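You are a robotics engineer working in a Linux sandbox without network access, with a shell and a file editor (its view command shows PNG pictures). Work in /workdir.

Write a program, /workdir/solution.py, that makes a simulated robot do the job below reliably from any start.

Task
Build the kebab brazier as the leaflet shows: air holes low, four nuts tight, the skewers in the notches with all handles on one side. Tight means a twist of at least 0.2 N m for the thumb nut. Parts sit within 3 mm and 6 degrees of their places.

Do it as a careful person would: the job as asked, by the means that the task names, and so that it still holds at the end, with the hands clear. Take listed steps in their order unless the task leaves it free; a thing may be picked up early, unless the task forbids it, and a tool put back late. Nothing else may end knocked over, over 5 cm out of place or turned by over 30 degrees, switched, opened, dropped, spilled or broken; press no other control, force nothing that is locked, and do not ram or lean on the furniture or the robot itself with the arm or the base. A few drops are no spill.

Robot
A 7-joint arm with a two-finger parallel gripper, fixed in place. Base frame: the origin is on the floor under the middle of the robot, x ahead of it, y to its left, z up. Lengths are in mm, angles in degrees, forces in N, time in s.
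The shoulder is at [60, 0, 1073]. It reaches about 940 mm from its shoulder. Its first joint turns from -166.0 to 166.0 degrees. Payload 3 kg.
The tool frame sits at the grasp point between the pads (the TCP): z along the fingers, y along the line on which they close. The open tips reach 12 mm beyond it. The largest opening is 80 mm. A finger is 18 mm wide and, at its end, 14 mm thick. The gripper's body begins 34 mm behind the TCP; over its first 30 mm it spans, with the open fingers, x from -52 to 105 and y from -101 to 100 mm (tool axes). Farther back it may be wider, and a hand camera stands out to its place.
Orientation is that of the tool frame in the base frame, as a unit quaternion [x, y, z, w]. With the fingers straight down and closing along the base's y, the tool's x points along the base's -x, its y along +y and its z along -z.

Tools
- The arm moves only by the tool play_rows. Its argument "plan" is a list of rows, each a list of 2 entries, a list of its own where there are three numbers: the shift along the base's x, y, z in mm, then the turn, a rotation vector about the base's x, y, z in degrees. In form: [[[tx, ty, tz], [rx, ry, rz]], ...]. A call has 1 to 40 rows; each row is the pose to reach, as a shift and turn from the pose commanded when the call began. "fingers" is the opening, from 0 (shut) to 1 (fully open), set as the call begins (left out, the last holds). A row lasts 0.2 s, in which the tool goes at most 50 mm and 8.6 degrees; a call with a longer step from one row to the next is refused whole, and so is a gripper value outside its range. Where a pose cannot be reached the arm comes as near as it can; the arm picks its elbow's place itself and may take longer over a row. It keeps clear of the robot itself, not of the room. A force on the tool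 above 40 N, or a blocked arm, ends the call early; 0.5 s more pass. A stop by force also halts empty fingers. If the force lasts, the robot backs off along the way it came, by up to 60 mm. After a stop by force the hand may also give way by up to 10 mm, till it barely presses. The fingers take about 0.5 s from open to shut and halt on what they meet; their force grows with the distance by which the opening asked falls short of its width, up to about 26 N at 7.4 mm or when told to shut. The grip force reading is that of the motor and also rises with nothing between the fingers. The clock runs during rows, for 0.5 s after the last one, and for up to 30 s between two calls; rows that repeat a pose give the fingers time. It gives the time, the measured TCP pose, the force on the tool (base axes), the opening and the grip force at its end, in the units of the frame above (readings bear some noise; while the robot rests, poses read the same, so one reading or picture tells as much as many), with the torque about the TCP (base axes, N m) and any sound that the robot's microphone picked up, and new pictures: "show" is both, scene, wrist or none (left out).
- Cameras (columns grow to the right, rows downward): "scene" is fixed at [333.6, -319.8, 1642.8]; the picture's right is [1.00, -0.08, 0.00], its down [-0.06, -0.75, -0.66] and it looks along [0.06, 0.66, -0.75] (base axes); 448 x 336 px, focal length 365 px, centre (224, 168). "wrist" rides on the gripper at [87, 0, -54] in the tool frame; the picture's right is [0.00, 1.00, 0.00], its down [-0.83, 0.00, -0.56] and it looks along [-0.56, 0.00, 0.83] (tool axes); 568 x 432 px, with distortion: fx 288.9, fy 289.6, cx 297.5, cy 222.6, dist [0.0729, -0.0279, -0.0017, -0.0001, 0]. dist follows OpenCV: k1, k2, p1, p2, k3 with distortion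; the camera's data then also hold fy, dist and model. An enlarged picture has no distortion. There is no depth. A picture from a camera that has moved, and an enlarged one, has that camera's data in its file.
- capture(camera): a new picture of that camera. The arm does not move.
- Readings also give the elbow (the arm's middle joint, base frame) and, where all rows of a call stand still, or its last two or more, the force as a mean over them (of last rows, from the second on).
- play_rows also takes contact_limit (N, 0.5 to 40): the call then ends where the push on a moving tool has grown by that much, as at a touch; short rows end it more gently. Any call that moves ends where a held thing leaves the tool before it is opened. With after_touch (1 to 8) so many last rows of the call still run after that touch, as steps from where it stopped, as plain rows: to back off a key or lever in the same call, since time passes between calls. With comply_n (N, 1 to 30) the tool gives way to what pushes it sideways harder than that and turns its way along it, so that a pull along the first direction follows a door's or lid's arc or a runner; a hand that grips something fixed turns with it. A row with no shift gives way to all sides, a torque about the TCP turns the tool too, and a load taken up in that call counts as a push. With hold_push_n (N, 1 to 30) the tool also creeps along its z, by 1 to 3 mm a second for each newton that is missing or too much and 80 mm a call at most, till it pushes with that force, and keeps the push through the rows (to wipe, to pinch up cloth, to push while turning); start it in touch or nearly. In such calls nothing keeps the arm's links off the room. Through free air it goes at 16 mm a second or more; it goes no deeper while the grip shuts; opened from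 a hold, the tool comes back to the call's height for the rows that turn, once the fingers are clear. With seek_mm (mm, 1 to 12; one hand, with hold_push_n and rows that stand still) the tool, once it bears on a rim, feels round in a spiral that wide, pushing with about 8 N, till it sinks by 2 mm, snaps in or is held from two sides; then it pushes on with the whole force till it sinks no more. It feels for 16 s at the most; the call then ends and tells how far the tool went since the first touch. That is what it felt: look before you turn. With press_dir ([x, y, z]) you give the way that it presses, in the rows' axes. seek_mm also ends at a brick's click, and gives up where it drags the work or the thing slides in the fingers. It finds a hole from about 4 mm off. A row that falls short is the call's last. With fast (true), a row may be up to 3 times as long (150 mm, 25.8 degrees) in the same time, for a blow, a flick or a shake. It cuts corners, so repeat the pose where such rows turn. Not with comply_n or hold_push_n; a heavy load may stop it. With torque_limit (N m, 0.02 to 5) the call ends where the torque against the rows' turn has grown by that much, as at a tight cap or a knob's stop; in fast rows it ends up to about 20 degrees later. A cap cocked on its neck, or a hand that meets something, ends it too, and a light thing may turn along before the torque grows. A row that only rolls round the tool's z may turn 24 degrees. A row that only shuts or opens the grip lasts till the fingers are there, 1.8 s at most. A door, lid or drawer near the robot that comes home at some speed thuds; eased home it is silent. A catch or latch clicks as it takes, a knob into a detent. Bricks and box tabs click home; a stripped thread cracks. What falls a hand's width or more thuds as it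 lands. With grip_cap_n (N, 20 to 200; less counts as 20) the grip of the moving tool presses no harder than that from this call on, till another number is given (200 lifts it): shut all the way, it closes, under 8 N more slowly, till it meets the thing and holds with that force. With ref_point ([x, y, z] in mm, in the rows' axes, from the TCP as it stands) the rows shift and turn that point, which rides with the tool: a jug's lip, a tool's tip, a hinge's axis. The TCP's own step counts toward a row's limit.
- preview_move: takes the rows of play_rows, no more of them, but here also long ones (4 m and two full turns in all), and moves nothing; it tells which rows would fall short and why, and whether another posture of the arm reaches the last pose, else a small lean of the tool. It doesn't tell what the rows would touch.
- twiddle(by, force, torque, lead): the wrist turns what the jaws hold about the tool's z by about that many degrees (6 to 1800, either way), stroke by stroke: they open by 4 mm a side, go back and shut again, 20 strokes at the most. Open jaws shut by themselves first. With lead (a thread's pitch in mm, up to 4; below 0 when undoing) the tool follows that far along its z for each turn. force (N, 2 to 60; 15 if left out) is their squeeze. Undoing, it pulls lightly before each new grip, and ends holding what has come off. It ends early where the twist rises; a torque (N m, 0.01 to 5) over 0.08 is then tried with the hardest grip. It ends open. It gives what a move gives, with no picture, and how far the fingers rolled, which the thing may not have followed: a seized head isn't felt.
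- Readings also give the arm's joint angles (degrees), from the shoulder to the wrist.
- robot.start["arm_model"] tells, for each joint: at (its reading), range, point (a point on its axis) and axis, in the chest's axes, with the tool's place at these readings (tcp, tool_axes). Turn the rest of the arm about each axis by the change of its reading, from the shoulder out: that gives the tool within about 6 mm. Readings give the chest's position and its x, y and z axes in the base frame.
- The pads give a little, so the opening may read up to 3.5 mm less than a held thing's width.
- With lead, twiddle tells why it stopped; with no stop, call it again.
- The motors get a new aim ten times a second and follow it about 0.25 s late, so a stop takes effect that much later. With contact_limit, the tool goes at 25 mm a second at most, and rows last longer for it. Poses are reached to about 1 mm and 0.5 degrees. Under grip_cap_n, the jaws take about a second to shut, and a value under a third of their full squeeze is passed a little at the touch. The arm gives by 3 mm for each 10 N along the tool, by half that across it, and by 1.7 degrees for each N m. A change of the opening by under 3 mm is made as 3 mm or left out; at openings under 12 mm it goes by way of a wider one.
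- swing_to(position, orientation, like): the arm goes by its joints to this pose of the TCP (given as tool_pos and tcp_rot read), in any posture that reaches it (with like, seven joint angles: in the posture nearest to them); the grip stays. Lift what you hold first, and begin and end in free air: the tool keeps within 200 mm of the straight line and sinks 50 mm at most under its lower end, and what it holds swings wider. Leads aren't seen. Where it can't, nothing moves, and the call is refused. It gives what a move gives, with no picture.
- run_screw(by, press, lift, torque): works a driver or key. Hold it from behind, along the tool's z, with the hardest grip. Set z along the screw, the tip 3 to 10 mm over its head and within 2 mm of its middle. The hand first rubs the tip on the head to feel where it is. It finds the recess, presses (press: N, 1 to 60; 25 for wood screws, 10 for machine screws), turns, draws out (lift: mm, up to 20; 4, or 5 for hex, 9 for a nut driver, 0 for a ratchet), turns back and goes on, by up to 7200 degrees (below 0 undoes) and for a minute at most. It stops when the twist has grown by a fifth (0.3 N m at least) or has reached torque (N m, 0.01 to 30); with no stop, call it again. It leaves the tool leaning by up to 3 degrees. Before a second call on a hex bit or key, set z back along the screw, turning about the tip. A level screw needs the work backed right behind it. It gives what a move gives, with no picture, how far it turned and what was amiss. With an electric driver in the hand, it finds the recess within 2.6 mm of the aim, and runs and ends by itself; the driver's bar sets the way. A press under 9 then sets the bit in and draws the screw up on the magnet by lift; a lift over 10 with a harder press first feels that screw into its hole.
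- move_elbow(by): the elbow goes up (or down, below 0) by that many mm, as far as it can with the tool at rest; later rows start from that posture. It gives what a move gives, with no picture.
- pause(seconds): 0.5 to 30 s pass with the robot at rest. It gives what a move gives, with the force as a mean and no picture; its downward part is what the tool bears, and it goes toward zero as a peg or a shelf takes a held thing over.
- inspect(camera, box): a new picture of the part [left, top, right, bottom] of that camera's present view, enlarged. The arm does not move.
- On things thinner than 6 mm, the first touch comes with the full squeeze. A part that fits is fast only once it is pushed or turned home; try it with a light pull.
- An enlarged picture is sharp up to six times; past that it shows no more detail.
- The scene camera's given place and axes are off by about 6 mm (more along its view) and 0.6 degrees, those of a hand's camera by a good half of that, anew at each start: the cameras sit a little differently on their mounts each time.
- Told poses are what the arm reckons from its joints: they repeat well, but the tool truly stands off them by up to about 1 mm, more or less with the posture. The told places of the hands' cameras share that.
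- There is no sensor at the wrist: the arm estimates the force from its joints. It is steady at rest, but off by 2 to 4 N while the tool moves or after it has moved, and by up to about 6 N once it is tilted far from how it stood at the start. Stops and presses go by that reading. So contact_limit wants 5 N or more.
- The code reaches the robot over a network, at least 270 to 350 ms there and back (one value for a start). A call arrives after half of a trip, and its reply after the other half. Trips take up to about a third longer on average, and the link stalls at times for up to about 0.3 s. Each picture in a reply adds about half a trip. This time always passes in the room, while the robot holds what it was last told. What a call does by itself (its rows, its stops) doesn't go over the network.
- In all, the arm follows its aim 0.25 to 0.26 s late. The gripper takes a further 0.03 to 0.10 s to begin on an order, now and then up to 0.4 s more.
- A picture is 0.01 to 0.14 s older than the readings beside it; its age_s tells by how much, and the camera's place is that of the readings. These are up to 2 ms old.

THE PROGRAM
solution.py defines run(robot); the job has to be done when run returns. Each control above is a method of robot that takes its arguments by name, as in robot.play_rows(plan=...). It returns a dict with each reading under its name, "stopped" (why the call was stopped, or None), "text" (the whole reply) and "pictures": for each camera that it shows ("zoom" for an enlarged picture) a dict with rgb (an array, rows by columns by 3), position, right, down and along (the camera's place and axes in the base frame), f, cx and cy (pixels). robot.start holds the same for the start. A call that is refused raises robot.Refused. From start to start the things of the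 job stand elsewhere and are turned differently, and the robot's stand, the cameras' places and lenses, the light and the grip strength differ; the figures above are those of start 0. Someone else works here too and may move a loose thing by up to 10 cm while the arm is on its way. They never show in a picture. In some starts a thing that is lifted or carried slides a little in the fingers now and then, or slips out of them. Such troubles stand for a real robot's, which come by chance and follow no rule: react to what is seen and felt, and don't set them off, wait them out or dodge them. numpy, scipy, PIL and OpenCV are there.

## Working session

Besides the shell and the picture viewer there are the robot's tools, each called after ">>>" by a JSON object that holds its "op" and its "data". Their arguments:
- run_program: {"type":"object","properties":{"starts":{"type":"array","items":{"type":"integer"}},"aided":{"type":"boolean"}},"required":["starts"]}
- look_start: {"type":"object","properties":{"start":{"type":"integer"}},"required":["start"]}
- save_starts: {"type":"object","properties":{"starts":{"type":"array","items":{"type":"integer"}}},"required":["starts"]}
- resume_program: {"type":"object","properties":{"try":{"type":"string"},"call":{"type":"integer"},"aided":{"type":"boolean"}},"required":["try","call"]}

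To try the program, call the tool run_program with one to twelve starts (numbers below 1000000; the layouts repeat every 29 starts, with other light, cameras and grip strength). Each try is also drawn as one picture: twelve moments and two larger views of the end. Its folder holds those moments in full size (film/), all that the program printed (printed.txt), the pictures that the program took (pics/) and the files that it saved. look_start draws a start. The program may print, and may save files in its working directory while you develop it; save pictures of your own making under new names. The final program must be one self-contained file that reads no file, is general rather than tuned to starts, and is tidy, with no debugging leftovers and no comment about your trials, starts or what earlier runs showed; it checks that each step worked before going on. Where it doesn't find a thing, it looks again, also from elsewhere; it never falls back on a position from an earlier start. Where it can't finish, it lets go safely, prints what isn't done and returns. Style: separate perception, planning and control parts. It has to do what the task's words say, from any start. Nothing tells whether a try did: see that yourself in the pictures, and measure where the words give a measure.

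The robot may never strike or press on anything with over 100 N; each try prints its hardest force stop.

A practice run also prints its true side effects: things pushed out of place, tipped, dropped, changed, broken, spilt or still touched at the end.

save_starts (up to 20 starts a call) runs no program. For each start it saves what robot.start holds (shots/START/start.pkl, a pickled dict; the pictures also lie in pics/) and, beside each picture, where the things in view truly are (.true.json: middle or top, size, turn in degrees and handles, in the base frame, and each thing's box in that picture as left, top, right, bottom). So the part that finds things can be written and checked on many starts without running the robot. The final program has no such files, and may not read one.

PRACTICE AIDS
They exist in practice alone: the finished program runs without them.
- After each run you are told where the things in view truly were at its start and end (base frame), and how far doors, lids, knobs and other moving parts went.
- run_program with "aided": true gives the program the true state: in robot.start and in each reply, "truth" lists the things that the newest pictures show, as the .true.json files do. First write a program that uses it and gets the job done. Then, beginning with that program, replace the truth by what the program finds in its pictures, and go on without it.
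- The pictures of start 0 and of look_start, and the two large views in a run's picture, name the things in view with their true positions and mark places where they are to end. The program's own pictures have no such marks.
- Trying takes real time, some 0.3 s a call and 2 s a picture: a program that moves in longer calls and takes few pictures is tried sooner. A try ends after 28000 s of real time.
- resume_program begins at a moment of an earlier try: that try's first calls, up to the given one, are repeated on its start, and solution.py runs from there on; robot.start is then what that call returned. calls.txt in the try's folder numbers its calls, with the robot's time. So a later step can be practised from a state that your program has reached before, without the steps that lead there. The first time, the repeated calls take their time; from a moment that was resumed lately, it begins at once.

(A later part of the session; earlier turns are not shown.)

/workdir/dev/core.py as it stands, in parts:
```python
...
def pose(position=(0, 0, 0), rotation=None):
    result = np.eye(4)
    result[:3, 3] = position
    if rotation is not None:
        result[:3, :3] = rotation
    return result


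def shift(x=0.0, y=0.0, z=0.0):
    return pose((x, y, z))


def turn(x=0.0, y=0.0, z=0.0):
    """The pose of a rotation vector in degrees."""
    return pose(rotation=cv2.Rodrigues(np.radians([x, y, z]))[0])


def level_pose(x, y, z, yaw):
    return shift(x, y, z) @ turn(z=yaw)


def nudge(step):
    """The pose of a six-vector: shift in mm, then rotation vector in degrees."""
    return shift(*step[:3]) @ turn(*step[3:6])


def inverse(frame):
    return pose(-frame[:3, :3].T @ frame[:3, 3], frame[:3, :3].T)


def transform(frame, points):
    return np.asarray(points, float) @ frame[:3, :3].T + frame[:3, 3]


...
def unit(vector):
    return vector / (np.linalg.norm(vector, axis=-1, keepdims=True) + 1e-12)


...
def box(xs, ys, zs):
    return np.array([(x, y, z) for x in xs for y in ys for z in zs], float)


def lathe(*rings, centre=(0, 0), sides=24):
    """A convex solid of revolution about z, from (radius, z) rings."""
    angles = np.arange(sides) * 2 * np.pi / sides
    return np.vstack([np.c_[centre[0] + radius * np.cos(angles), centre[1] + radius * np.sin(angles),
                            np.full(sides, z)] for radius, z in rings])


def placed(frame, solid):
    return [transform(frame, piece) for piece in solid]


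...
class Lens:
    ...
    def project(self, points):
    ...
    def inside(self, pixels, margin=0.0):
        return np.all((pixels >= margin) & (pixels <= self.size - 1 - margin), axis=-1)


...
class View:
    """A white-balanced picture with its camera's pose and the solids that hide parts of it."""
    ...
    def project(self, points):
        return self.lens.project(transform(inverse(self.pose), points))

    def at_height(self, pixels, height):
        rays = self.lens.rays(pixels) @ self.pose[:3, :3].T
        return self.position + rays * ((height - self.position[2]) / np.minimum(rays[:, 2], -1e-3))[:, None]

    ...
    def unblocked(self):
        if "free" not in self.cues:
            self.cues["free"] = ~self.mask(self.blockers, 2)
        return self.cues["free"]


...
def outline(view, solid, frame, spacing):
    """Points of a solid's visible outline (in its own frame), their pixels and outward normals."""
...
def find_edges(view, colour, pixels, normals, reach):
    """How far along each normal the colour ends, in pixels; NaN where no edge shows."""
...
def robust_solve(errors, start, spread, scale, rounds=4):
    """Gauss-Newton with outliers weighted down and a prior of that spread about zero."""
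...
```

View /workdir/tmp/a.png

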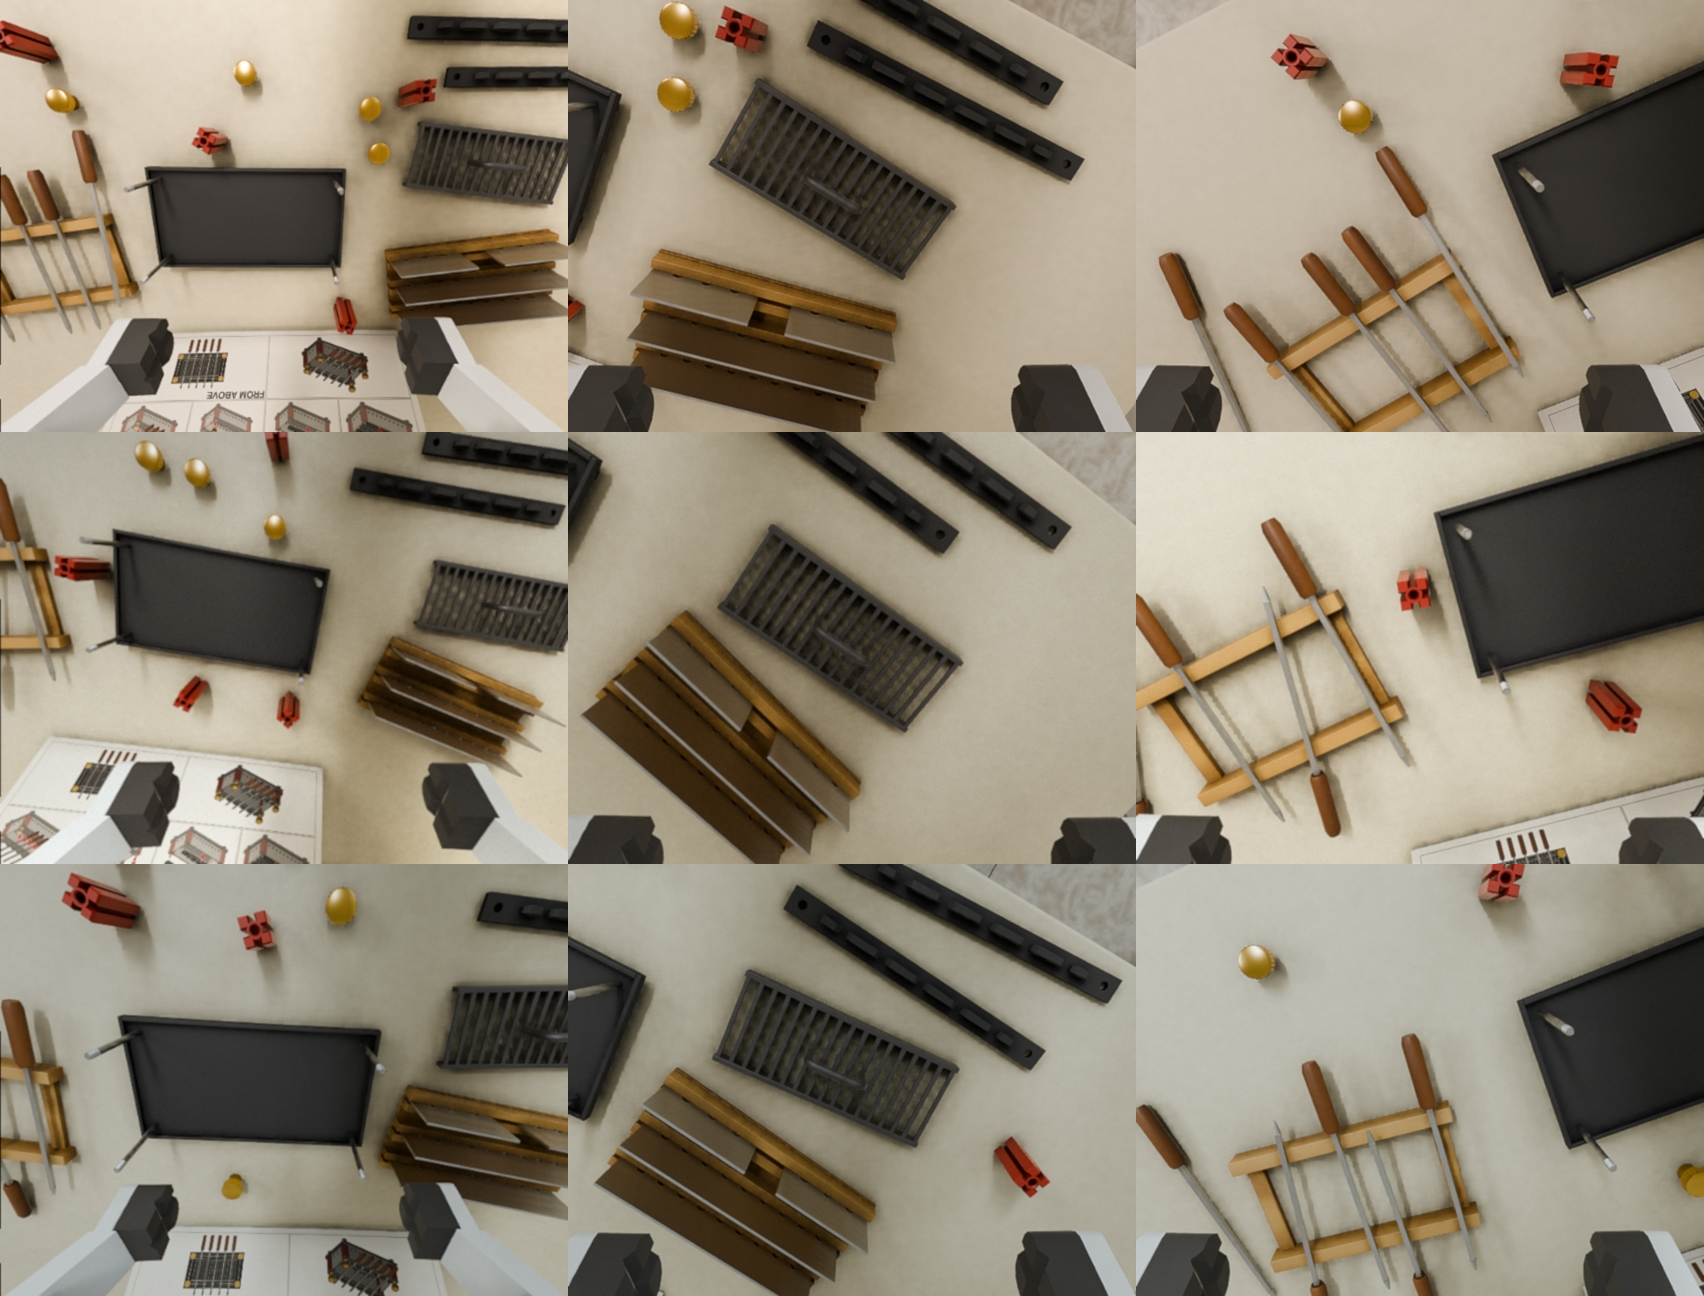

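```bash
cd /workdir; cat > dev/meas2.py <<'E'
import sys,pickle,json; sys.path.insert(0,'/workdir/dev')
from core import *
np.set_printoptions(suppress=True,precision=2,linewidth=220)
def load(run):
    d=pickle.load(open(f'/workdir/runs/{run}/log.pkl','rb'))
    if isinstance(d,list): return {l['name']:l for l in d},None
    return {l['name']:l for l in d['L']},d['start']
def dark(rgb): return -np.log(rgb.mean(2)+8)/1.4
def light(rgb): return -dark(rgb)
def red(rgb): return 2*(rgb[...,0]-rgb[...,1])/(rgb[...,0]+rgb[...,1]+12)
def gold(rgb): return 1.5*(rgb[...,1]-rgb[...,2])/(rgb[...,1]+rgb[...,2]+12)
def warm(rgb): return 1.8*(rgb[...,0]-rgb[...,2])/(rgb[...,0]+rgb[...,2]+12)
def cold(rgb): return -warm(rgb)
def samples(v,prims,step):
    hs=[];out=[]
    for P in prims:
        Q=transform(inverse(v.pose),P); n=(Q[:,:2]/Q[:,2:]*v.lens.focal[0]).astype(np.float32); h=cv2.convexHull(n,returnPoints=False)[:,0]; hs.append((n,h,Q[:,2]))
    for k,(n,h,z) in enumerate(hs):
        if z.min()<5: continue
        for a,b in zip(h,np.roll(h,-1)):
            L=np.linalg.norm(n[a]-n[b]); m=min(int(L/step+.6),400)
            for t in (np.arange(m)+.5)/max(m,1):
                q=n[a]*(1-t)+n[b]*t
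                if any(j!=k and cv2.pointPolygonTest(n2[h2],(float(q[0]),float(q[1])),True)>-2 for j,(n2,h2,_) in enumerate(hs)): continue
                out.append((k,a,b,t/z[b]/(t/z[b]+(1-t)/z[a])))
    return out
def pts(prims,S):
    off=np.r_[0,np.cumsum([len(p) for p in prims])]; A=np.vstack(prims); S=np.array(S); k=off[S[:,0].astype(int)]
    return A[k+S[:,1].astype(int)]*(1-S[:,3:])+A[k+S[:,2].astype(int)]*S[:,3:]
def gfit(items,x0,spread,setup=None,rngs=(12,6,3,2.5),step=4,quiet=False):
    """items: (view, colour, model(x)->prims)"""
    x0=np.array(x0,float); d=np.zeros(len(x0))
    for rng in rngs:
        if setup: setup(x0+d)
        M=[]
        for v,col,model in items:
            pr=model(x0+d); S=samples(v,pr,step)
            if not S: M.append(None); continue
            u=v.project(pts(pr,S)); t=unit(v.project(pts(pr,[(k,a,b,t+.005) for k,a,b,t in S]))-u); n=np.c_[t[:,1],-t[:,0]]
            ok=v.lens.inside(u,4); o=np.full(len(u),np.nan)
            if ok.any(): o[ok]=find_edges(v,col,u[ok],n[ok],rng*(1 if v.lens.focal[0]>400 or rng<4 else .5))
            g=np.isfinite(o)
            M.append(([s for s,k in zip(S,g) if k],(u+n*o[:,None])[g],n[g]) if g.any() else None)
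        def res(d):
            if setup: setup(x0+d)
            return np.concatenate([((v.project(pts(model(x0+d),m[0]))-m[1])*m[2]).sum(1) for (v,col,model),m in zip(items,M) if m])
        d=robust_solve(res,d,spread,max(.55*rng,.8),3)
    r=res(d)
    if not quiet: print('n',[len(m[0]) if m else 0 for m in M],'mad %.3f'%np.median(np.abs(r)))
    return x0+d
def draw(v,prims,sc=1,col=(0,255,0),img=None):
    if img is None: img=cv2.resize(np.clip(v.rgb[...,::-1],0,255).astype(np.uint8),None,fx=sc,fy=sc,interpolation=cv2.INTER_CUBIC).copy()
    _,px,_=outline(v,prims,np.eye(4),3/sc)
    for p in (px+.5)*sc-.5: cv2.circle(img,tuple(int(round(c*16)) for c in p),6,col,-1,cv2.LINE_AA,4)
    return img
def grid(ims,cols,out='/workdir/tmp/a.png'):
    h=max(i.shape[0] for i in ims);w=max(i.shape[1] for i in ims); M=np.zeros(((len(ims)+cols-1)//cols*h,cols*w,3),np.uint8)
    for k,i in enumerate(ims): M[k//cols*h:k//cols*h+i.shape[0],k%cols*w:k%cols*w+i.shape[1]]=i
    cv2.imwrite(out,M)
E
cat > tmp/m4.py <<'E'
import sys; sys.path.insert(0,'/workdir/dev')
from meas2 import *
ims=[];HE={}
for s in (0,1,2,5,7,10,14,15):
    D,st=load(f'008_start{s}')
    names=['sv0','sv1','sv3','cal0','cal1','cal2','cal3']
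    vs=[View(D[n]['pic']) for n in names]; pads=[View(D[n]['pic']) for n in('padL','padR')]
    mount=np.mean([inverse(D[n]['tool'])@View(D[n]['pic']).told for n in names],0)
    # coarse base
    v=vs[4]; m=cv2.morphologyEx((v.rgb.mean(2)<.45*np.median(v.rgb)).astype(np.uint8),cv2.MORPH_OPEN,np.ones((15,15))); n,lab,stt,_=cv2.connectedComponentsWithStats(m)
    k=1+stt[1:,4].argmax(); P=v.at_height(np.argwhere(lab==k)[::7,::-1],762)[:,:2]; (cx,cy),(w,h),a=cv2.minAreaRect(P.astype(np.float32)); a+=90*(w<h)
    N=len(vs); tool=pads[0].told@inverse(mount); o=D['padL']['opening']/2
    def setup(x):
        for i,v in enumerate(vs): v.pose=v.told@inverse(mount)@nudge(x[16+6*i:22+6*i])@mount@nudge(x[8:14])
        for v in pads: v.pose=v.told@nudge(x[8:14])
    base=lambda x:placed(level_pose(x[0],x[1],x[2],x[3]),[box((-x[4]/2,x[4]/2),(-x[5]/2,x[5]/2),(-x[6],0))])
    def pad(sg): return lambda x:placed(tool,[box((-9,9),(sg*(o+.5),sg*(o+x[14])),(x[15],12))])
    items=[(v,dark,base) for v in vs]+[(pads[0],dark,pad(-1)),(pads[1],dark,pad(1))]
    x=gfit(items,[cx,cy,764,a,260,140.5,10,0]+[0]*6+[8.3,-3.5]+[0]*6*N,[20,20,20,10,3,3,2,1,5,5,5,.5,.5,.5,1,1]+[.5,.5,.5,.06,.06,.06]*N,setup,rngs=(40,25,12,6,3,2.5),step=6)
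    print(s,x[:7],x[8:14],x[14:16],'mount',mount[:3,3]); HE[s]=(x[8:14],mount,x[:4])
    if s in(0,5,7): ims+= [draw(pads[0],pad(-1)(x)),draw(pads[1],pad(1)(x))]
    if s==0: print(x[16:].reshape(-1,6))
grid(ims,3)
pickle.dump(HE,open('/workdir/tmp/HE.pkl','wb'))
E
python3 tmp/m4.py
```

```text
n [98, 61, 105, 92, 129, 76, 108, 104, 100] mad 0.198
0 [379.74 451.9  762.05 135.18 261.2  141.98  10.91] [-3.03  0.81  3.46 -0.29 -0.15 -0.32] [ 9.82 -2.1 ] mount [ 87.16   0.23 -54.38]
[[-0.02  0.02  0.02 -0.   -0.   -0.  ]
 [ 0.07  0.17 -0.1  -0.    0.    0.  ]
 [-0.27  0.06  0.03 -0.   -0.02  0.01]
 [ 0.03 -0.03  0.05 -0.    0.01  0.  ]
 [-0.15 -0.01 -0.2   0.01 -0.01 -0.01]
 [ 0.    0.05  0.11 -0.    0.    0.  ]
 [-0.23  0.15 -0.04 -0.02 -0.01  0.01]]
n [94, 60, 84, 107, 114, 96, 98, 28, 18] mad 0.270
1 [557.96 417.74 765.25 135.14 260.72 141.73   9.35] [-1.7   3.17 -0.07  0.82  0.83  0.23] [ 8.27 -3.88] mount [ 86.56  -0.01 -54.41]
n [96, 74, 87, 96, 123, 94, 111, 100, 75] mad 0.560
2 [520.66 382.32 761.45 135.04 261.36 141.08  10.89] [-1.06 -1.91 -3.39 -0.24 -0.5  -0.03] [10.09 -3.55] mount [ 87.14   0.22 -54.26]
n [101, 59, 104, 89, 134, 88, 119, 24, 25] mad 0.249
5 [487.71 417.35 771.38 135.02 260.46 142.32  10.16] [-0.34  1.03  1.41  0.24 -0.31 -0.22] [ 9.82 -3.7 ] mount [ 86.74  -0.35 -54.51]
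n [95, 66, 81, 112, 120, 104, 99, 35, 20] mad 0.215
7 [522.43 451.69 766.15 135.09 260.92 142.04   7.69] [ 1.98  1.68 -1.97  0.72  0.09  0.29] [ 9.13 -6.88] mount [ 86.77  -0.5  -54.7 ]
n [94, 69, 79, 105, 118, 105, 110, 25, 36] mad 0.201
10 [558.95 416.31 765.52 134.97 260.77 141.66   9.1 ] [-0.2  -0.66 -1.35  0.59 -0.35  0.12] [ 9.14 -3.5 ] mount [ 86.49  -0.17 -54.47]
n [93, 58, 91, 105, 111, 101, 115, 34, 25] mad 0.265
14 [738.47 -49.55 769.3   89.89 261.1  141.99   6.52] [-1.22  2.31 -3.3   0.7  -0.2   0.05] [ 9.24 -4.24] mount [ 86.58   0.21 -54.43]
n [90, 58, 85, 105, 106, 100, 102, 51, 72] mad 0.197
15 [556.83 486.36 762.09 134.86 260.02 140.76   9.59] [2.09 1.82 0.72 0.8  0.28 0.08] [ 6.82 -5.19] mount [ 86.44  -0.12 -54.52]
```

View /workdir/tmp/a.png

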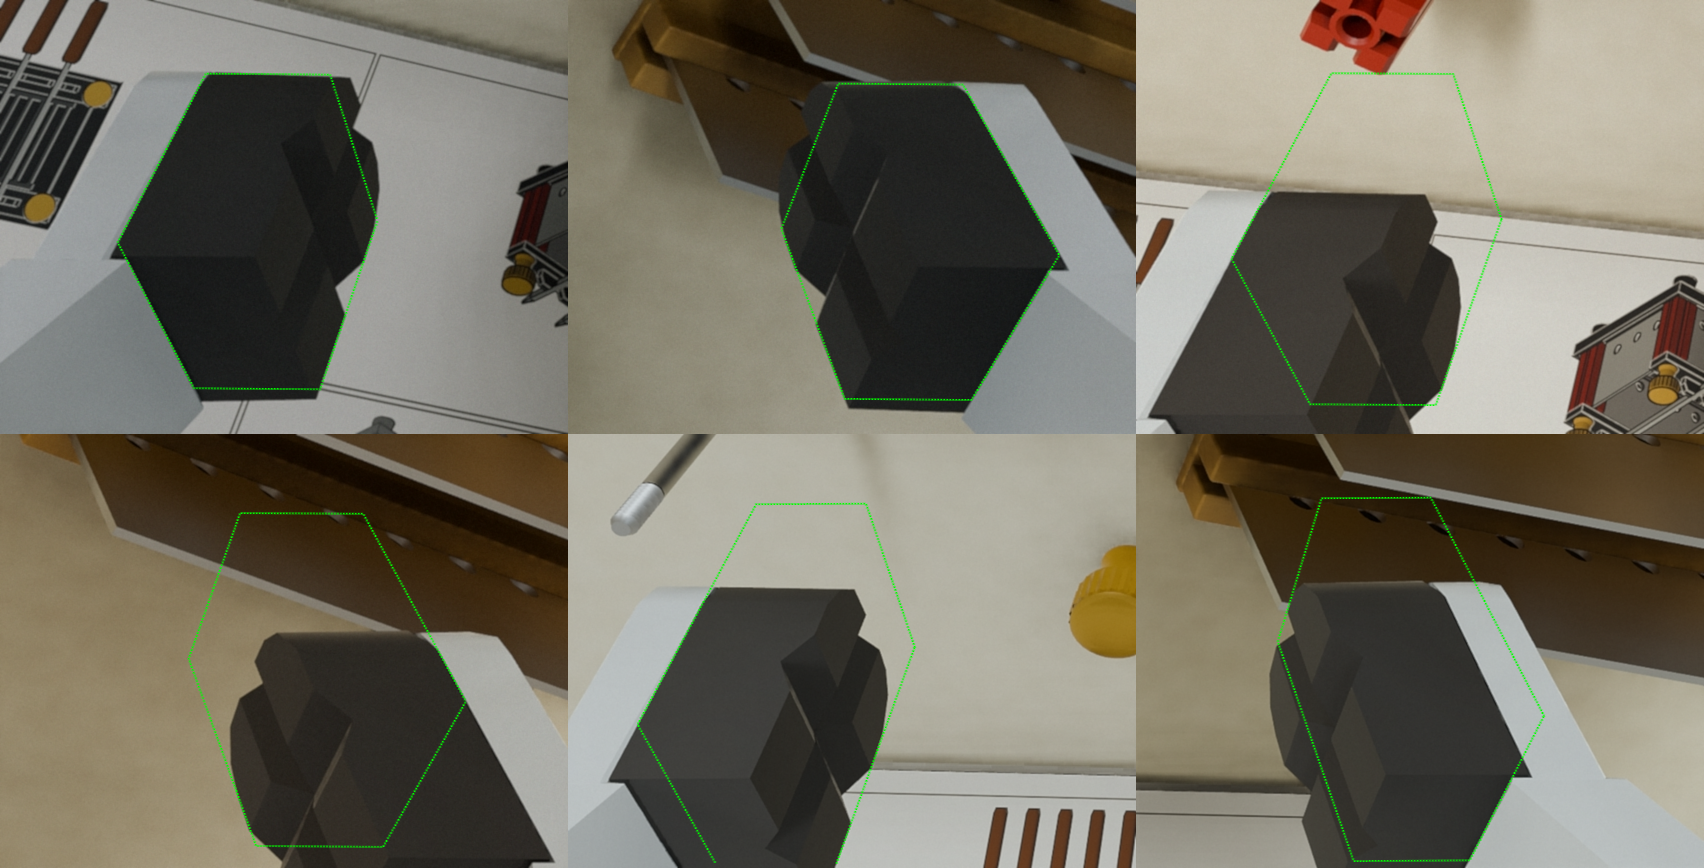

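```bash
cd /workdir; cat > tmp/m5.py <<'E'
import sys; sys.path.insert(0,'/workdir/dev')
from meas2 import *
ims=[];HE0=pickle.load(open('/workdir/tmp/HE.pkl','rb'));HE={}
def post(): return [np.vstack([box((-11,11),(-11,11),(0,59)),box((-10,10),(-10,10),(62,))])]
def post4(): return [np.vstack([box((2.5,11),(2.5,11),(0,59)),box((3.5,10),(3.5,10),(62,))])*[a,b,1] for a in(-1,1) for b in(-1,1)]+[lathe((6,0),(6,61))]
R=[]
for s in (0,1,2,5,7,10,14,15):
    D,st=load(f'008_start{s}')
    names=['sv0','sv1','sv3','cal0','cal1','cal2','cal3']
    vs=[View(D[n]['pic']) for n in names]
    he,mount,b0=HE0[s]
    pic=dict(D['sv0']['pic']); pic['rgb']=np.max([D[n]['pic']['rgb']*(150/np.median(D[n]['pic']['rgb'])) for n in names+['sv2','sv4']],0)
    pv=View(pic); tool=pv.told@inverse(mount); o=D['sv0']['opening']/2
    m=(pv.rgb.mean(2)<85).astype(np.uint8); m[:250]=0; n,lab,stt,cen=cv2.connectedComponentsWithStats(m); k=1+np.argsort(-stt[1:,4])[:2]; cen=cen[k]; cen=cen[np.argsort(cen[:,0])]
    rays=pv.lens.rays(cen); C=transform(inverse(mount),[(0,-o-4.5,4.5),(0,o+4.5,4.5)]); dep=2*(o+4.5)/(rays[1,0]-rays[0,0]); t0=C.mean(0)-(rays*dep).mean(0)
    posts=[t for t in st['truth'] if t['name']=='corner post']
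    N=len(vs)
    def setup(x):
        for i,v in enumerate(vs): v.pose=v.told@inverse(mount)@nudge(x[32+6*i:38+6*i])@mount@nudge(x[8:14])
        pv.pose=pv.told@nudge(x[8:14])
    base=lambda x:placed(level_pose(x[0],x[1],x[2],x[3]),[box((-x[4]/2,x[4]/2),(-x[5]/2,x[5]/2),(-x[6],0))])
    pad=lambda x:placed(tool,[np.vstack([box((-x[18],x[18]),(sg*(o+x[17]),sg*(o+x[14])),(x[15],x[16]))]) for sg in(-1,1)])
    pv.blockers=placed(tool,[box((-10,10),(-o-3,o+3),(-5,13))]); pv.pose=pv.told@nudge(np.r_[t0,0,0,0]); pv.unblocked()
    items=[(v,dark,base) for v in vs]+[(pv,dark,pad)]
    x0=np.r_[b0[0],b0[1],763,b0[3],260.5,141,10,0,t0,0,0,0,9,-3.5,11,0,9,0,np.ravel([(*t['centre'][:2],t['yaw']) for t in posts]),np.zeros(6*N)]
    sp=np.r_[20,20,20,10,3,3,2,1,5,5,5,.5,.5,.5,.5,.5,.01,1,.01,1,[1.5]*12,[.5,.5,.5,.06,.06,.06]*N]
    x=gfit(items,x0,sp,setup,rngs=(12,6,3),step=4,quiet=True)
    for j in range(4):
        for v in vs:
            u=v.project(np.array(posts[j]['centre']))
            if 30<u[0]<540 and 30<u[1]<280: items.append((v,red,lambda x,j=j:placed(level_pose(x[20+3*j],x[21+3*j],740,x[22+3*j]),post4())))
    sp[16]=1
    x=gfit(items,x,sp,setup,rngs=(8,6,3,2.5),step=4,quiet=True)
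    print(s,x[:7],x[8:14],x[14:17],'t0',t0,'postd',(x[20:32]-x0[20:32]).reshape(4,3).mean(0)); HE[s]=(x[8:14],mount,x[:4]); R.append(x[:20])
    if s in(0,5,7): ims+= [draw(pv,pad(x),3)[850:1250,300:1400]]
print(np.mean(R,0),np.std(R,0))
grid(ims,1)
pickle.dump(HE,open('/workdir/tmp/HE2.pkl','wb'))
E
python3 tmp/m5.py
```

```text
0 [379.86 451.75 763.51 135.12 261.25 141.78  11.14] [-2.91  1.98  2.54 -0.18 -0.18 -0.26] [ 9.45 -3.62 10.4 ] t0 [-3.03  2.26  5.39] postd [-0.86  0.3  -0.13]
1 [557.92 417.29 762.92 135.01 261.63 142.38   8.62] [ 4.47 -2.77  1.6   0.06 -0.01  0.25] [ 8.98 -4.08 10.1 ] t0 [ 4.26 -2.79  3.89] postd [0.5  1.09 0.11]
2 [520.8  381.87 762.62 135.21 260.71 141.48  14.41] [-1.97  0.78 -1.44  0.12 -0.33 -0.11] [ 8.77 -3.7  10.11] t0 [-2.52  0.68  0.2 ] postd [-0.61  0.57  0.14]
5 [487.74 416.81 762.86 134.95 261.07 141.8   10.7 ] [-0.35 -4.28 10.17 -0.07 -0.3  -0.15] [ 9.2  -3.91 10.51] t0 [-0.72 -3.69 12.57] postd [0.74 0.05 0.  ]
7 [522.39 451.52 763.03 135.04 261.39 142.21   8.53] [ 3.98 -3.92  0.52  0.08 -0.18  0.29] [ 9.29 -3.99 10.19] t0 [ 3.33 -3.27  3.23] postd [ 0.4  -0.08  0.06]
10 [558.63 416.28 762.96 135.02 261.06 142.08   8.72] [-2.09 -5.09  0.88  0.1  -0.09  0.08] [ 9.01 -4.32  9.87] t0 [-2.28 -5.33  3.4 ] postd [ 1.33 -0.02  0.14]
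14 [738.52 -49.68 762.1   89.98 261.63 142.18   7.99] [-3.1  -4.42  2.46  0.16  0.05  0.02] [ 8.99 -4.33  9.81] t0 [-3.04 -4.13  4.92] postd [ 0.3   0.12 -0.  ]
15 [557.97 487.34 762.29 134.98 261.13 141.97   9.03] [ 3.52 -0.32 -0.09  0.33  0.1  -0.07] [ 9.03 -4.1   9.83] t0 [ 3.77 -0.83  2.56] postd [0.33 0.4  0.07]
[540.48 371.65 762.78 129.41 261.23 141.99   9.89   0.     0.19  -2.25   2.08   0.07  -0.12   0.01   9.09  -4.01  10.1    0.     9.     0.  ] [ 93.18 161.99   0.42  14.91   0.29   0.27   1.99   0.     3.05   2.52   3.3    0.14   0.15   0.18   0.2    0.24   0.24   0.     0.     0.  ]
```

View /workdir/tmp/a.png

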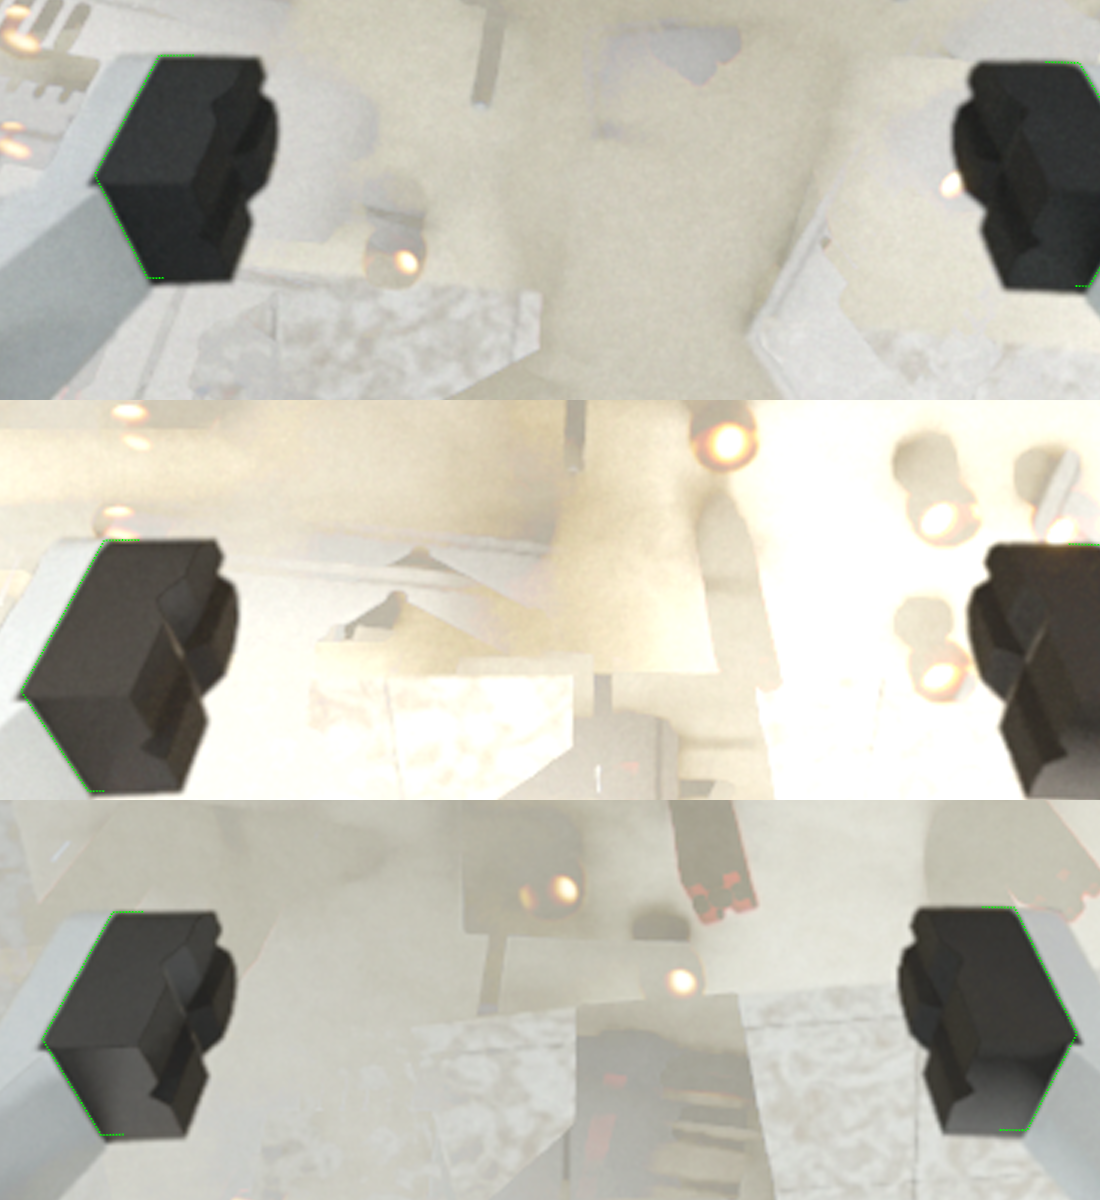

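```bash
cd /workdir; cat > tmp/m6.py <<'E'
import sys; sys.path.insert(0,'/workdir/dev')
from meas2 import *
HE=pickle.load(open('/workdir/tmp/HE2.pkl','rb'))
R=[]
for s in HE:
    D,st=load(f'008_start{s}'); he,mount,b0=HE[s]
    pic=dict(D['sv0']['pic']); pic['rgb']=np.max([l['pic']['rgb']*(150/np.median(l['pic']['rgb'])) for n,l in D.items() if n[:3] not in('pad','svz')],0)
    pv=View(pic,nudge(he)); tool=pv.told@inverse(mount); o=D['sv0']['opening']/2
    pv.blockers=placed(tool,[box((-10,10),(-o-2,o+2),(-5,13))])
    pad=lambda x:placed(tool,[p for sg in(-1,1) for p in (box((9,),(sg*o,sg*(o+x[0])),(x[2],x[3])),box((-9,9),(sg*o,sg*(o+x[1])),(x[2],)))])
    R.append(gfit([(pv,dark,pad)],[9.1,8.5,-5,10.1],[1,1,1,1],rngs=(4,3,2.5),step=2,quiet=True))
print('pad',np.mean(R,0),np.std(R,0))
D={}
for r in('004_start0','005_start0','006_start0'): D.update(load(r)[0])
he=nudge(HE[0][0]); V=lambda n:View(D[n]['pic'],he)
ims=[]
def show(vs,prims): ims.extend(draw(v,prims) for v in vs)
# post
vs=[V('post_b'),V('post_d')]
def post(x): return placed(level_pose(*x[:4]),[np.vstack([box((x[4],11),(x[4],11),(0,62-x[6])),box((x[4]+x[5],11-x[5]),(x[4]+x[5],11-x[5]),(62,))])*[a,b,1] for a in(-1,1) for b in(-1,1)]+[lathe((x[7],0),(x[7],x[8]))])
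def mk(vs,k):
    P=[v.pose.copy() for v in vs]
    def f(x):
        for i,v in enumerate(vs[1:]): v.pose=shift(*x[k+3*i:k+3*i+3])@P[i+1]
    return f
x=gfit([(v,red,post) for v in vs],[286.3,336.2,740,-158,2.5,1.1,4,6,61,0,0,0],[2,2,2,2,1,1,2,1,2,.5,.5,.5],mk(vs,9),rngs=(20,10,5,3,2.5)); print('post',x)
# nut
vs=[V('nut_a'),V('nut_b')]
def nut(x): return placed(shift(*x[:3]),[lathe((x[3],x[4]),(x[3],x[5]),(x[6],26)),lathe((x[7],0),(x[7],x[4])),lathe((x[8],0),(x[7],x[9]))])
x=gfit([(v,gold,nut) for v in vs],[447.5,142,740,12.5,13,24,11,6.5,8.5,5,0,0,0],[2,2,1,1,2,1,2,1,1,2,.5,.5,.5],mk(vs,10),rngs=(30,20,10,5,3,2.5)); print('nut',x); show(vs,nut(x))
# rods
B=level_pose(379.86,451.75,740,135.12)
vs=[V(n) for n in('cal8_0','cal8_1','cal8_2','cal8_3','rod_d','base_a','cal2')]
def tips(x): return placed(B@shift(x[4],x[5]),[lathe((3,x[3]),(3,x[2]-2),(1.8,x[2]),centre=(a*x[0],b*x[1]),sides=12) for a in(-1,1) for b in(-1,1)])
x=gfit([(v,cold,tips) for v in vs],[115,55,100,87,0,0],[2,2,2,2,1,1],rngs=(12,8,5,3,2.5),step=2); print('rods',x); show(vs[:1],tips(x))
# rail
vs=[V(n) for n in('rail_a','rail_b','rail_c','rail_d','rl_b')]
def rail(x):
    c=[(-x[5]*2-x[10],-x[5]*2-x[6]/2)]+[(x[5]*k+x[6]/2,x[5]*(k+1)-x[6]/2) for k in range(-2,2)]+[(x[5]*2+x[6]/2,x[5]*2+x[10])]
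    return placed(level_pose(*x[:4]),[box((-127,127),(-11,11),(0,x[4]))]+[np.vstack([box((a,b),(-x[7],x[7]),(x[4],x[8])),box((a+x[9],b-x[9]),(-x[7]+x[11],x[7]-x[11]),(18,))]) for a,b in c])
x=gfit([(v,dark,rail) for v in vs],[3.5,521,740,-48,6,38,7,3.5,13,4,22,0]+[0]*12,[2,2,1,2,1,1,1,1,2,2,3,1]+[.3]*12,mk(vs,12),rngs=(12,8,5,3,2.5),step=2); print('rail',x[:12]); show([vs[2],vs[4]],rail(x))
v=vs[2]; P=transform(inverse(level_pose(*x[:4])),v.at_height([(1404-1136,181),(1460-1136,181),(1432-1136,153),(1432-1136,209),(1540-1136,184)],746)); print('hole',P)
# skewer
vs=[V(n) for n in('sk_a','sk_b','sk_d','skew_b')]; vs2=[V(n) for n in('sk_b','sk_d','sk_f','skew_a')]
def SK(x): return level_pose(x[0],x[1],x[2],x[3])
def handle(x): return placed(SK(x)@turn(y=90),[lathe((x[5],-120.5),(8,-120.5+x[6]),(8,x[4]-x[7]),(x[5],x[4]))])
def blade(x): return placed(SK(x),[box((x[4],x[10]),(-x[8],x[8]),(-x[9],x[9]))])
x=gfit([(v,warm,handle) for v in vs]+[(v,cold,blade) for v in vs2],[592,257,764.5,43,-55,6,4,4,2.5,2.5,110],[2,2,1,1,5,1,2,2,1,1,.1],rngs=(25,12,8,5,3,2.5),step=3); print('skewer',x); show([vs[2]],handle(x)+blade(x))
print('tip',transform(inverse(SK(x)),vs2[2].at_height([(761-568,635-434),(846-568,635-434)],764.5)))
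grid(ims,3)
E
python3 tmp/m6.py
```

```text
pad [ 9.09  8.42 -4.68 10.04] [0.21 0.2  0.24 0.26]
n [294, 216] mad 0.159
post [ 286.24  335.49  741.28 -157.6     2.3     3.09    4.38    6.02   59.73   -0.46   -0.9    -0.15]
n [117, 202] mad 0.304
nut [447.72 142.73 739.64  13.51  14.45  23.91  11.19   6.94   8.92   2.89   0.57   0.7   -0.47]
n [0, 22, 0, 0, 9, 4, 6] mad 0.230
rods [115.3   55.18  98.68  87.16   0.32   0.15]
n [274, 337, 127, 384, 448] mad 0.183
rail [  3.21 520.21 739.61 -48.43   5.87  37.6    7.05   1.89  12.98   3.95  22.     0.14]
hole [[118.97  -2.5    6.39]
 [110.75  -3.05   6.39]
 [115.12  -6.89   6.39]
 [114.6    1.34   6.39]
 [ 98.97  -3.39   6.39]]
n [98, 118, 58, 76, 129, 188, 93, 54] mad 0.425
skewer [592.83 258.44 766.84  43.8  -56.8    5.98   5.15   4.31   2.32   0.34 110.  ]
tip [[119.54  -0.13  -2.34]
 [107.7   -0.02  -2.34]]
```

View /workdir/tmp/a.png

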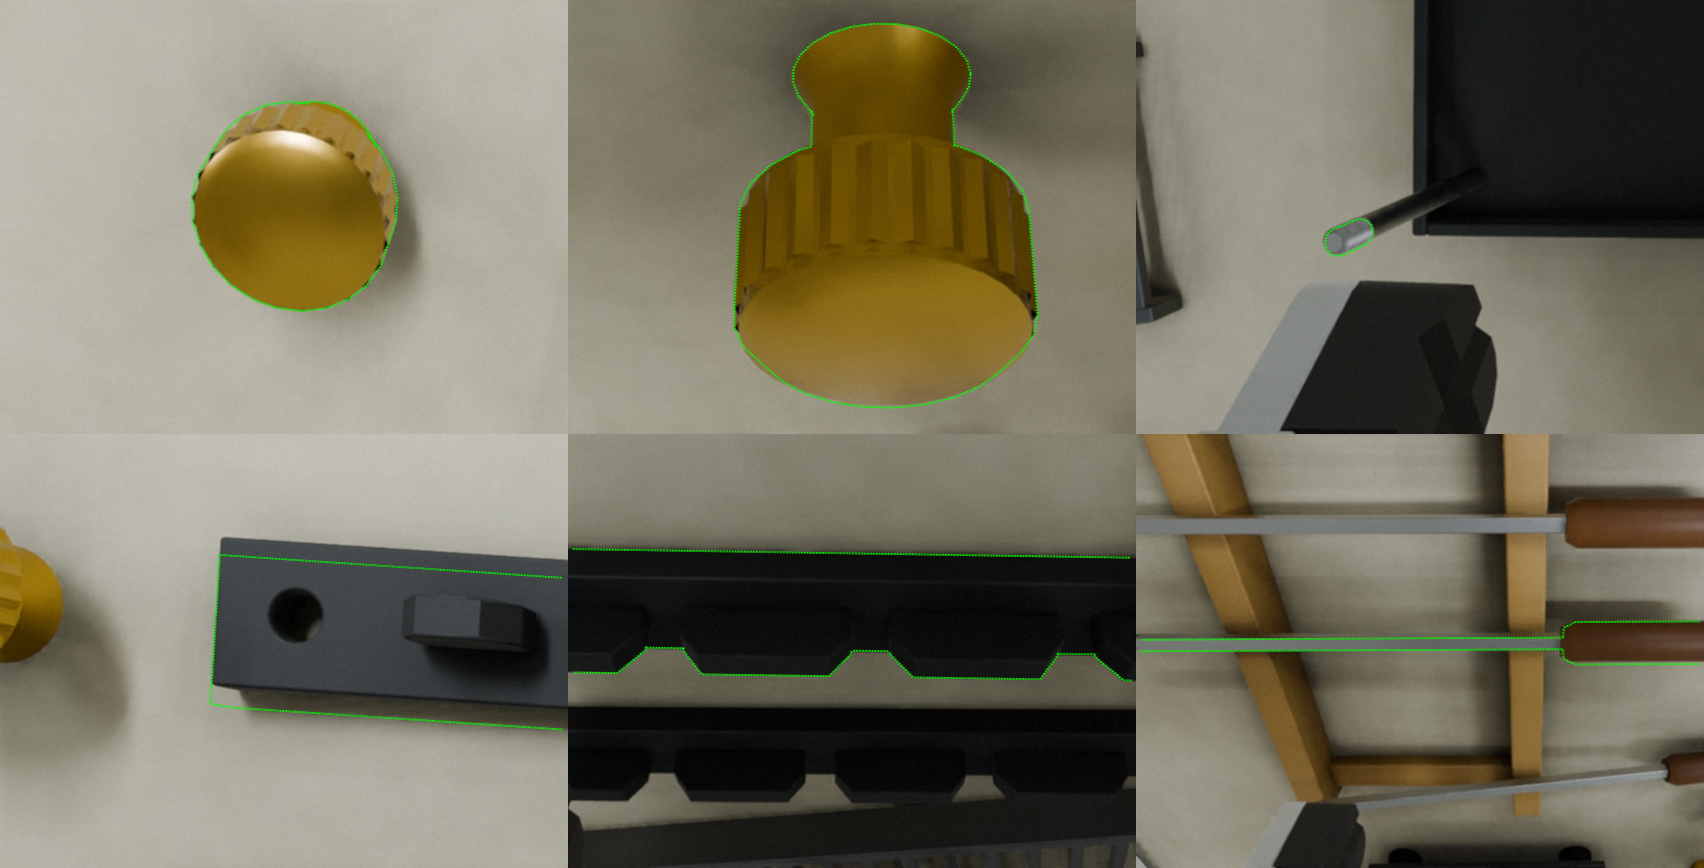

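```bash
cd /workdir; cat > tmp/m7.py <<'E'
import sys; sys.path.insert(0,'/workdir/dev')
from meas2 import *
HE=pickle.load(open('/workdir/tmp/HE2.pkl','rb'))
D={}
for r in('004_start0','005_start0','006_start0'): D.update(load(r)[0])
he=nudge(HE[0][0]); V=lambda n:View(D[n]['pic'],he)
ims=[]
def show(vs,prims): ims.extend(draw(v,prims) for v in vs)
def mk(vs,k):
    P=[v.pose.copy() for v in vs]
    def f(x):
        for i,v in enumerate(vs[1:]): v.pose=shift(*x[k+3*i:k+3*i+3])@P[i+1]
    return f
vs=[V('post_d'),V('post_b')]
def post(x): return placed(level_pose(*x[:4]),[np.vstack([box((x[4],11),(x[4],11),(0,62-x[6])),box((x[4]+x[5],11-x[5]),(x[4]+x[5],11-x[5]),(62,))])*[a,b,1] for a in(-1,1) for b in(-1,1)]+[lathe((x[7],0),(x[7],x[8]))])
x=gfit([(v,red,post) for v in vs],[286.3,336.2,740,-158,2.5,1.3,9,6,61,0,0,0],[2,2,2,2,1,1,2,1,2,2,2,2],mk(vs,9),rngs=(10,5,3,2.5)); print('post',x); show(vs[:1],post(x))
vs=[V(n) for n in('rail_a','rail_b','rail_c','rail_d','rl_b')]
def rail(x):
    c=[(-x[5]*2-x[10],-x[5]*2-x[6]/2)]+[(x[5]*k+x[6]/2,x[5]*(k+1)-x[6]/2) for k in range(-2,2)]+[(x[5]*2+x[6]/2,x[5]*2+x[10])]
    return placed(level_pose(*x[:4]),[box((-127,127),(-11,11),(0,x[4]))]+[np.vstack([box((a,b),(-x[7],x[7]),(x[4],x[8])),box((a+x[9],b-x[9]),(-x[7]+x[11],x[7]-x[11]),(18,))]) for a,b in c])
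for grp in ((0,),(1,2),(3,),(4,)):
    x=gfit([(vs[i],dark,rail) for i in grp],[3.5,521,740,-48,6,38,7,3,13,4,22,0],[3,3,.01,2,.01,1,1,1,2,2,3,.01],rngs=(30,20,12,8,5,3,2.5),step=2); print('rail',x[:12])
    if grp==(1,2):
        show(vs[1:3],rail(x)); v=vs[2]
        print('hole',transform(inverse(level_pose(*x[:4])),v.at_height([(1404-1136,181),(1460-1136,181),(1432-1136,153),(1432-1136,209),(1540-1136,184)],746)))
        print('tooth',transform(inverse(level_pose(*x[:4])),v.at_height([(1551-1136,162),(1549-1136,203),(1616-1136,164),(1615-1136,206)],758)))
        print('tooth',transform(inverse(level_pose(*x[:4])),vs[1].at_height([(700-568,163),(698-568,198),(838-568,173),(836-568,207),(907-568,178)],758)))
# plates and rack
vs=[V(n) for n in('plate_a','plate_b','plate_c','plate_e','plate_d')]
def tops(x): return placed(level_pose(*x[:4]),[box((-108,108),(y-1.5,y+1.5),(0,)) for y in(0,x[4])]+[box((c-48,c+48),(x[5]-1.5,x[5]+1.5),(0,)) for c in(-x[6],x[6])])
x=gfit([(v,cold,tops) for v in vs],[212,778,805,-50,42,-42,64]+[0]*12,[2,2,2,2,2,2,2]+[.5]*12,mk(vs,7),rngs=(8,5,3,2.5),step=2); print('plates',x[:7]); show(vs[1:2],tops(x)); RK=level_pose(x[0],x[1],740,x[3])
def rack(x): return placed(RK,[box((-x[0],x[0]),(-x[1],x[1]),(0,x[2])),box((-x[3],x[3]),(-x[4],-44.5),(0,x[5]))])
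x=gfit([(v,warm,rack) for v in vs[3:]],[115,56,5,115,54,20],[3,3,1,3,3,3],rngs=(12,8,5,3,2.5),step=2); print('rack',x); show(vs[3:4],rack(x))
v=vs[1]; print('bars',transform(inverse(RK),v.at_height([(48,552-434),(48,576-434),(48,611-434),(48,655-434),(507,552-434),(507,655-434),(48,693-434)],762)))
# grate
vs=[V(n) for n in('grate_a','grate_b','grate_c')]
def grate(x): return placed(level_pose(*x[:4]),[box((-100,100),(-42,-42+x[5]),(0,x[4])),box((-100,100),(42-x[5],42),(0,x[4])),box((-x[6],x[6]),(-40,40),(x[4]-x[7],x[4]-1))])
x=gfit([(v,dark,grate) for v in vs],[103,623,740,-36,14,4,98,4]+[0]*6,[2,2,.5,2,3,.01,2,1]+[.5]*6,mk(vs,8),rngs=(12,8,5,3,2.5),step=2); print('grate',x[:8]); show(vs[2:],grate(x))
G=inverse(level_pose(*x[:4])); print('handle',transform(G,vs[1].at_height([(786-568,643-434),(939-568,643-434),(862-568,632-434),(862-568,654-434)],787)),transform(G,vs[2].at_height([(1430-1136,674-434),(1430-1136,696-434)],787)))
# rest
v=V('skew_b'); SK=inverse(level_pose(602,267,740,-47)); print('rest',transform(SK,v.at_height([(1313-1136,991-868),(1313-1136,1016-868),(1698-1136,990-868),(1314-1136,1192-868),(1314-1136,1218-868),(1333-1136,1100-868),(1360-1136,1100-868)],762)))
grid(ims,3)
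E
python3 tmp/m7.py
```

```text
n [184, 208] mad 0.212
post [ 286.55  336.32  739.39 -157.6     2.94    1.14    2.69    6.79   61.07    0.18    0.06    8.26]
n [259] mad 0.097
rail [  3.15 520.17 740.   -48.45   6.    38.     7.     3.    13.     4.    22.     0.  ]
n [333, 240] mad 0.773
rail [  2.94 519.92 740.   -48.4    6.    38.     7.     3.    13.     4.    22.     0.  ]
hole [[119.28   0.1    6.  ]
 [111.05  -0.44   6.  ]
 [115.42  -4.28   6.  ]
 [114.9    3.94   6.  ]
 [ 99.26  -0.78   6.  ]]
tooth [[92.38 -2.41 18.  ]
 [92.3   3.3  18.  ]
 [83.34 -2.73 18.  ]
 [83.11  3.11 18.  ]]
tooth [[30.49 -2.5  18.  ]
 [30.44  3.69 18.  ]
 [ 6.04 -2.35 18.  ]
 [ 5.99  3.67 18.  ]
 [-6.19 -2.27 18.  ]]
n [528] mad 0.089
rail [  3.19 520.72 740.   -48.42   6.    38.     7.     2.19  13.     4.    22.     0.  ]
n [443] mad 0.083
rail [  3.3  520.74 740.   -48.53   6.    37.73   7.     1.88  13.     4.01  22.     0.  ]
n [830, 1473, 675, 1411, 682] mad 0.192
plates [210.86 779.   803.08 -49.58  42.27 -42.28  63.7 ]
n [522, 303] mad 0.119
rack [115.51  53.97  -7.62 115.79  53.7   16.7 ]
bars [[-111.8    40.03   22.  ]
 [-111.87   28.25   22.  ]
 [-111.98   11.07   22.  ]
 [-112.11  -10.55   22.  ]
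 [ 112.99   38.93   22.  ]
 [ 112.91  -11.38   22.  ]
 [-112.22  -29.23   22.  ]]
n [231, 481, 680] mad 0.083
grate [101.99 622.78 739.68 -35.85  12.94   4.    98.35   4.  ]
handle [[ 25.86   0.11  47.32]
 [-26.56  -0.24  47.32]
 [ -0.18  -3.84  47.32]
 [ -0.23   3.7   47.32]] [[ 0.18 -5.91 47.32]
 [ 0.09  3.79 47.32]]
rest [[ 104.63  -61.15   22.  ]
 [ 104.57  -47.61   22.  ]
 [-103.64  -62.76   22.  ]
 [ 103.61   47.89   22.  ]
 [ 103.55   62.03   22.  ]
 [  93.51   -2.14   22.  ]
 [  78.86   -2.22   22.  ]]
```

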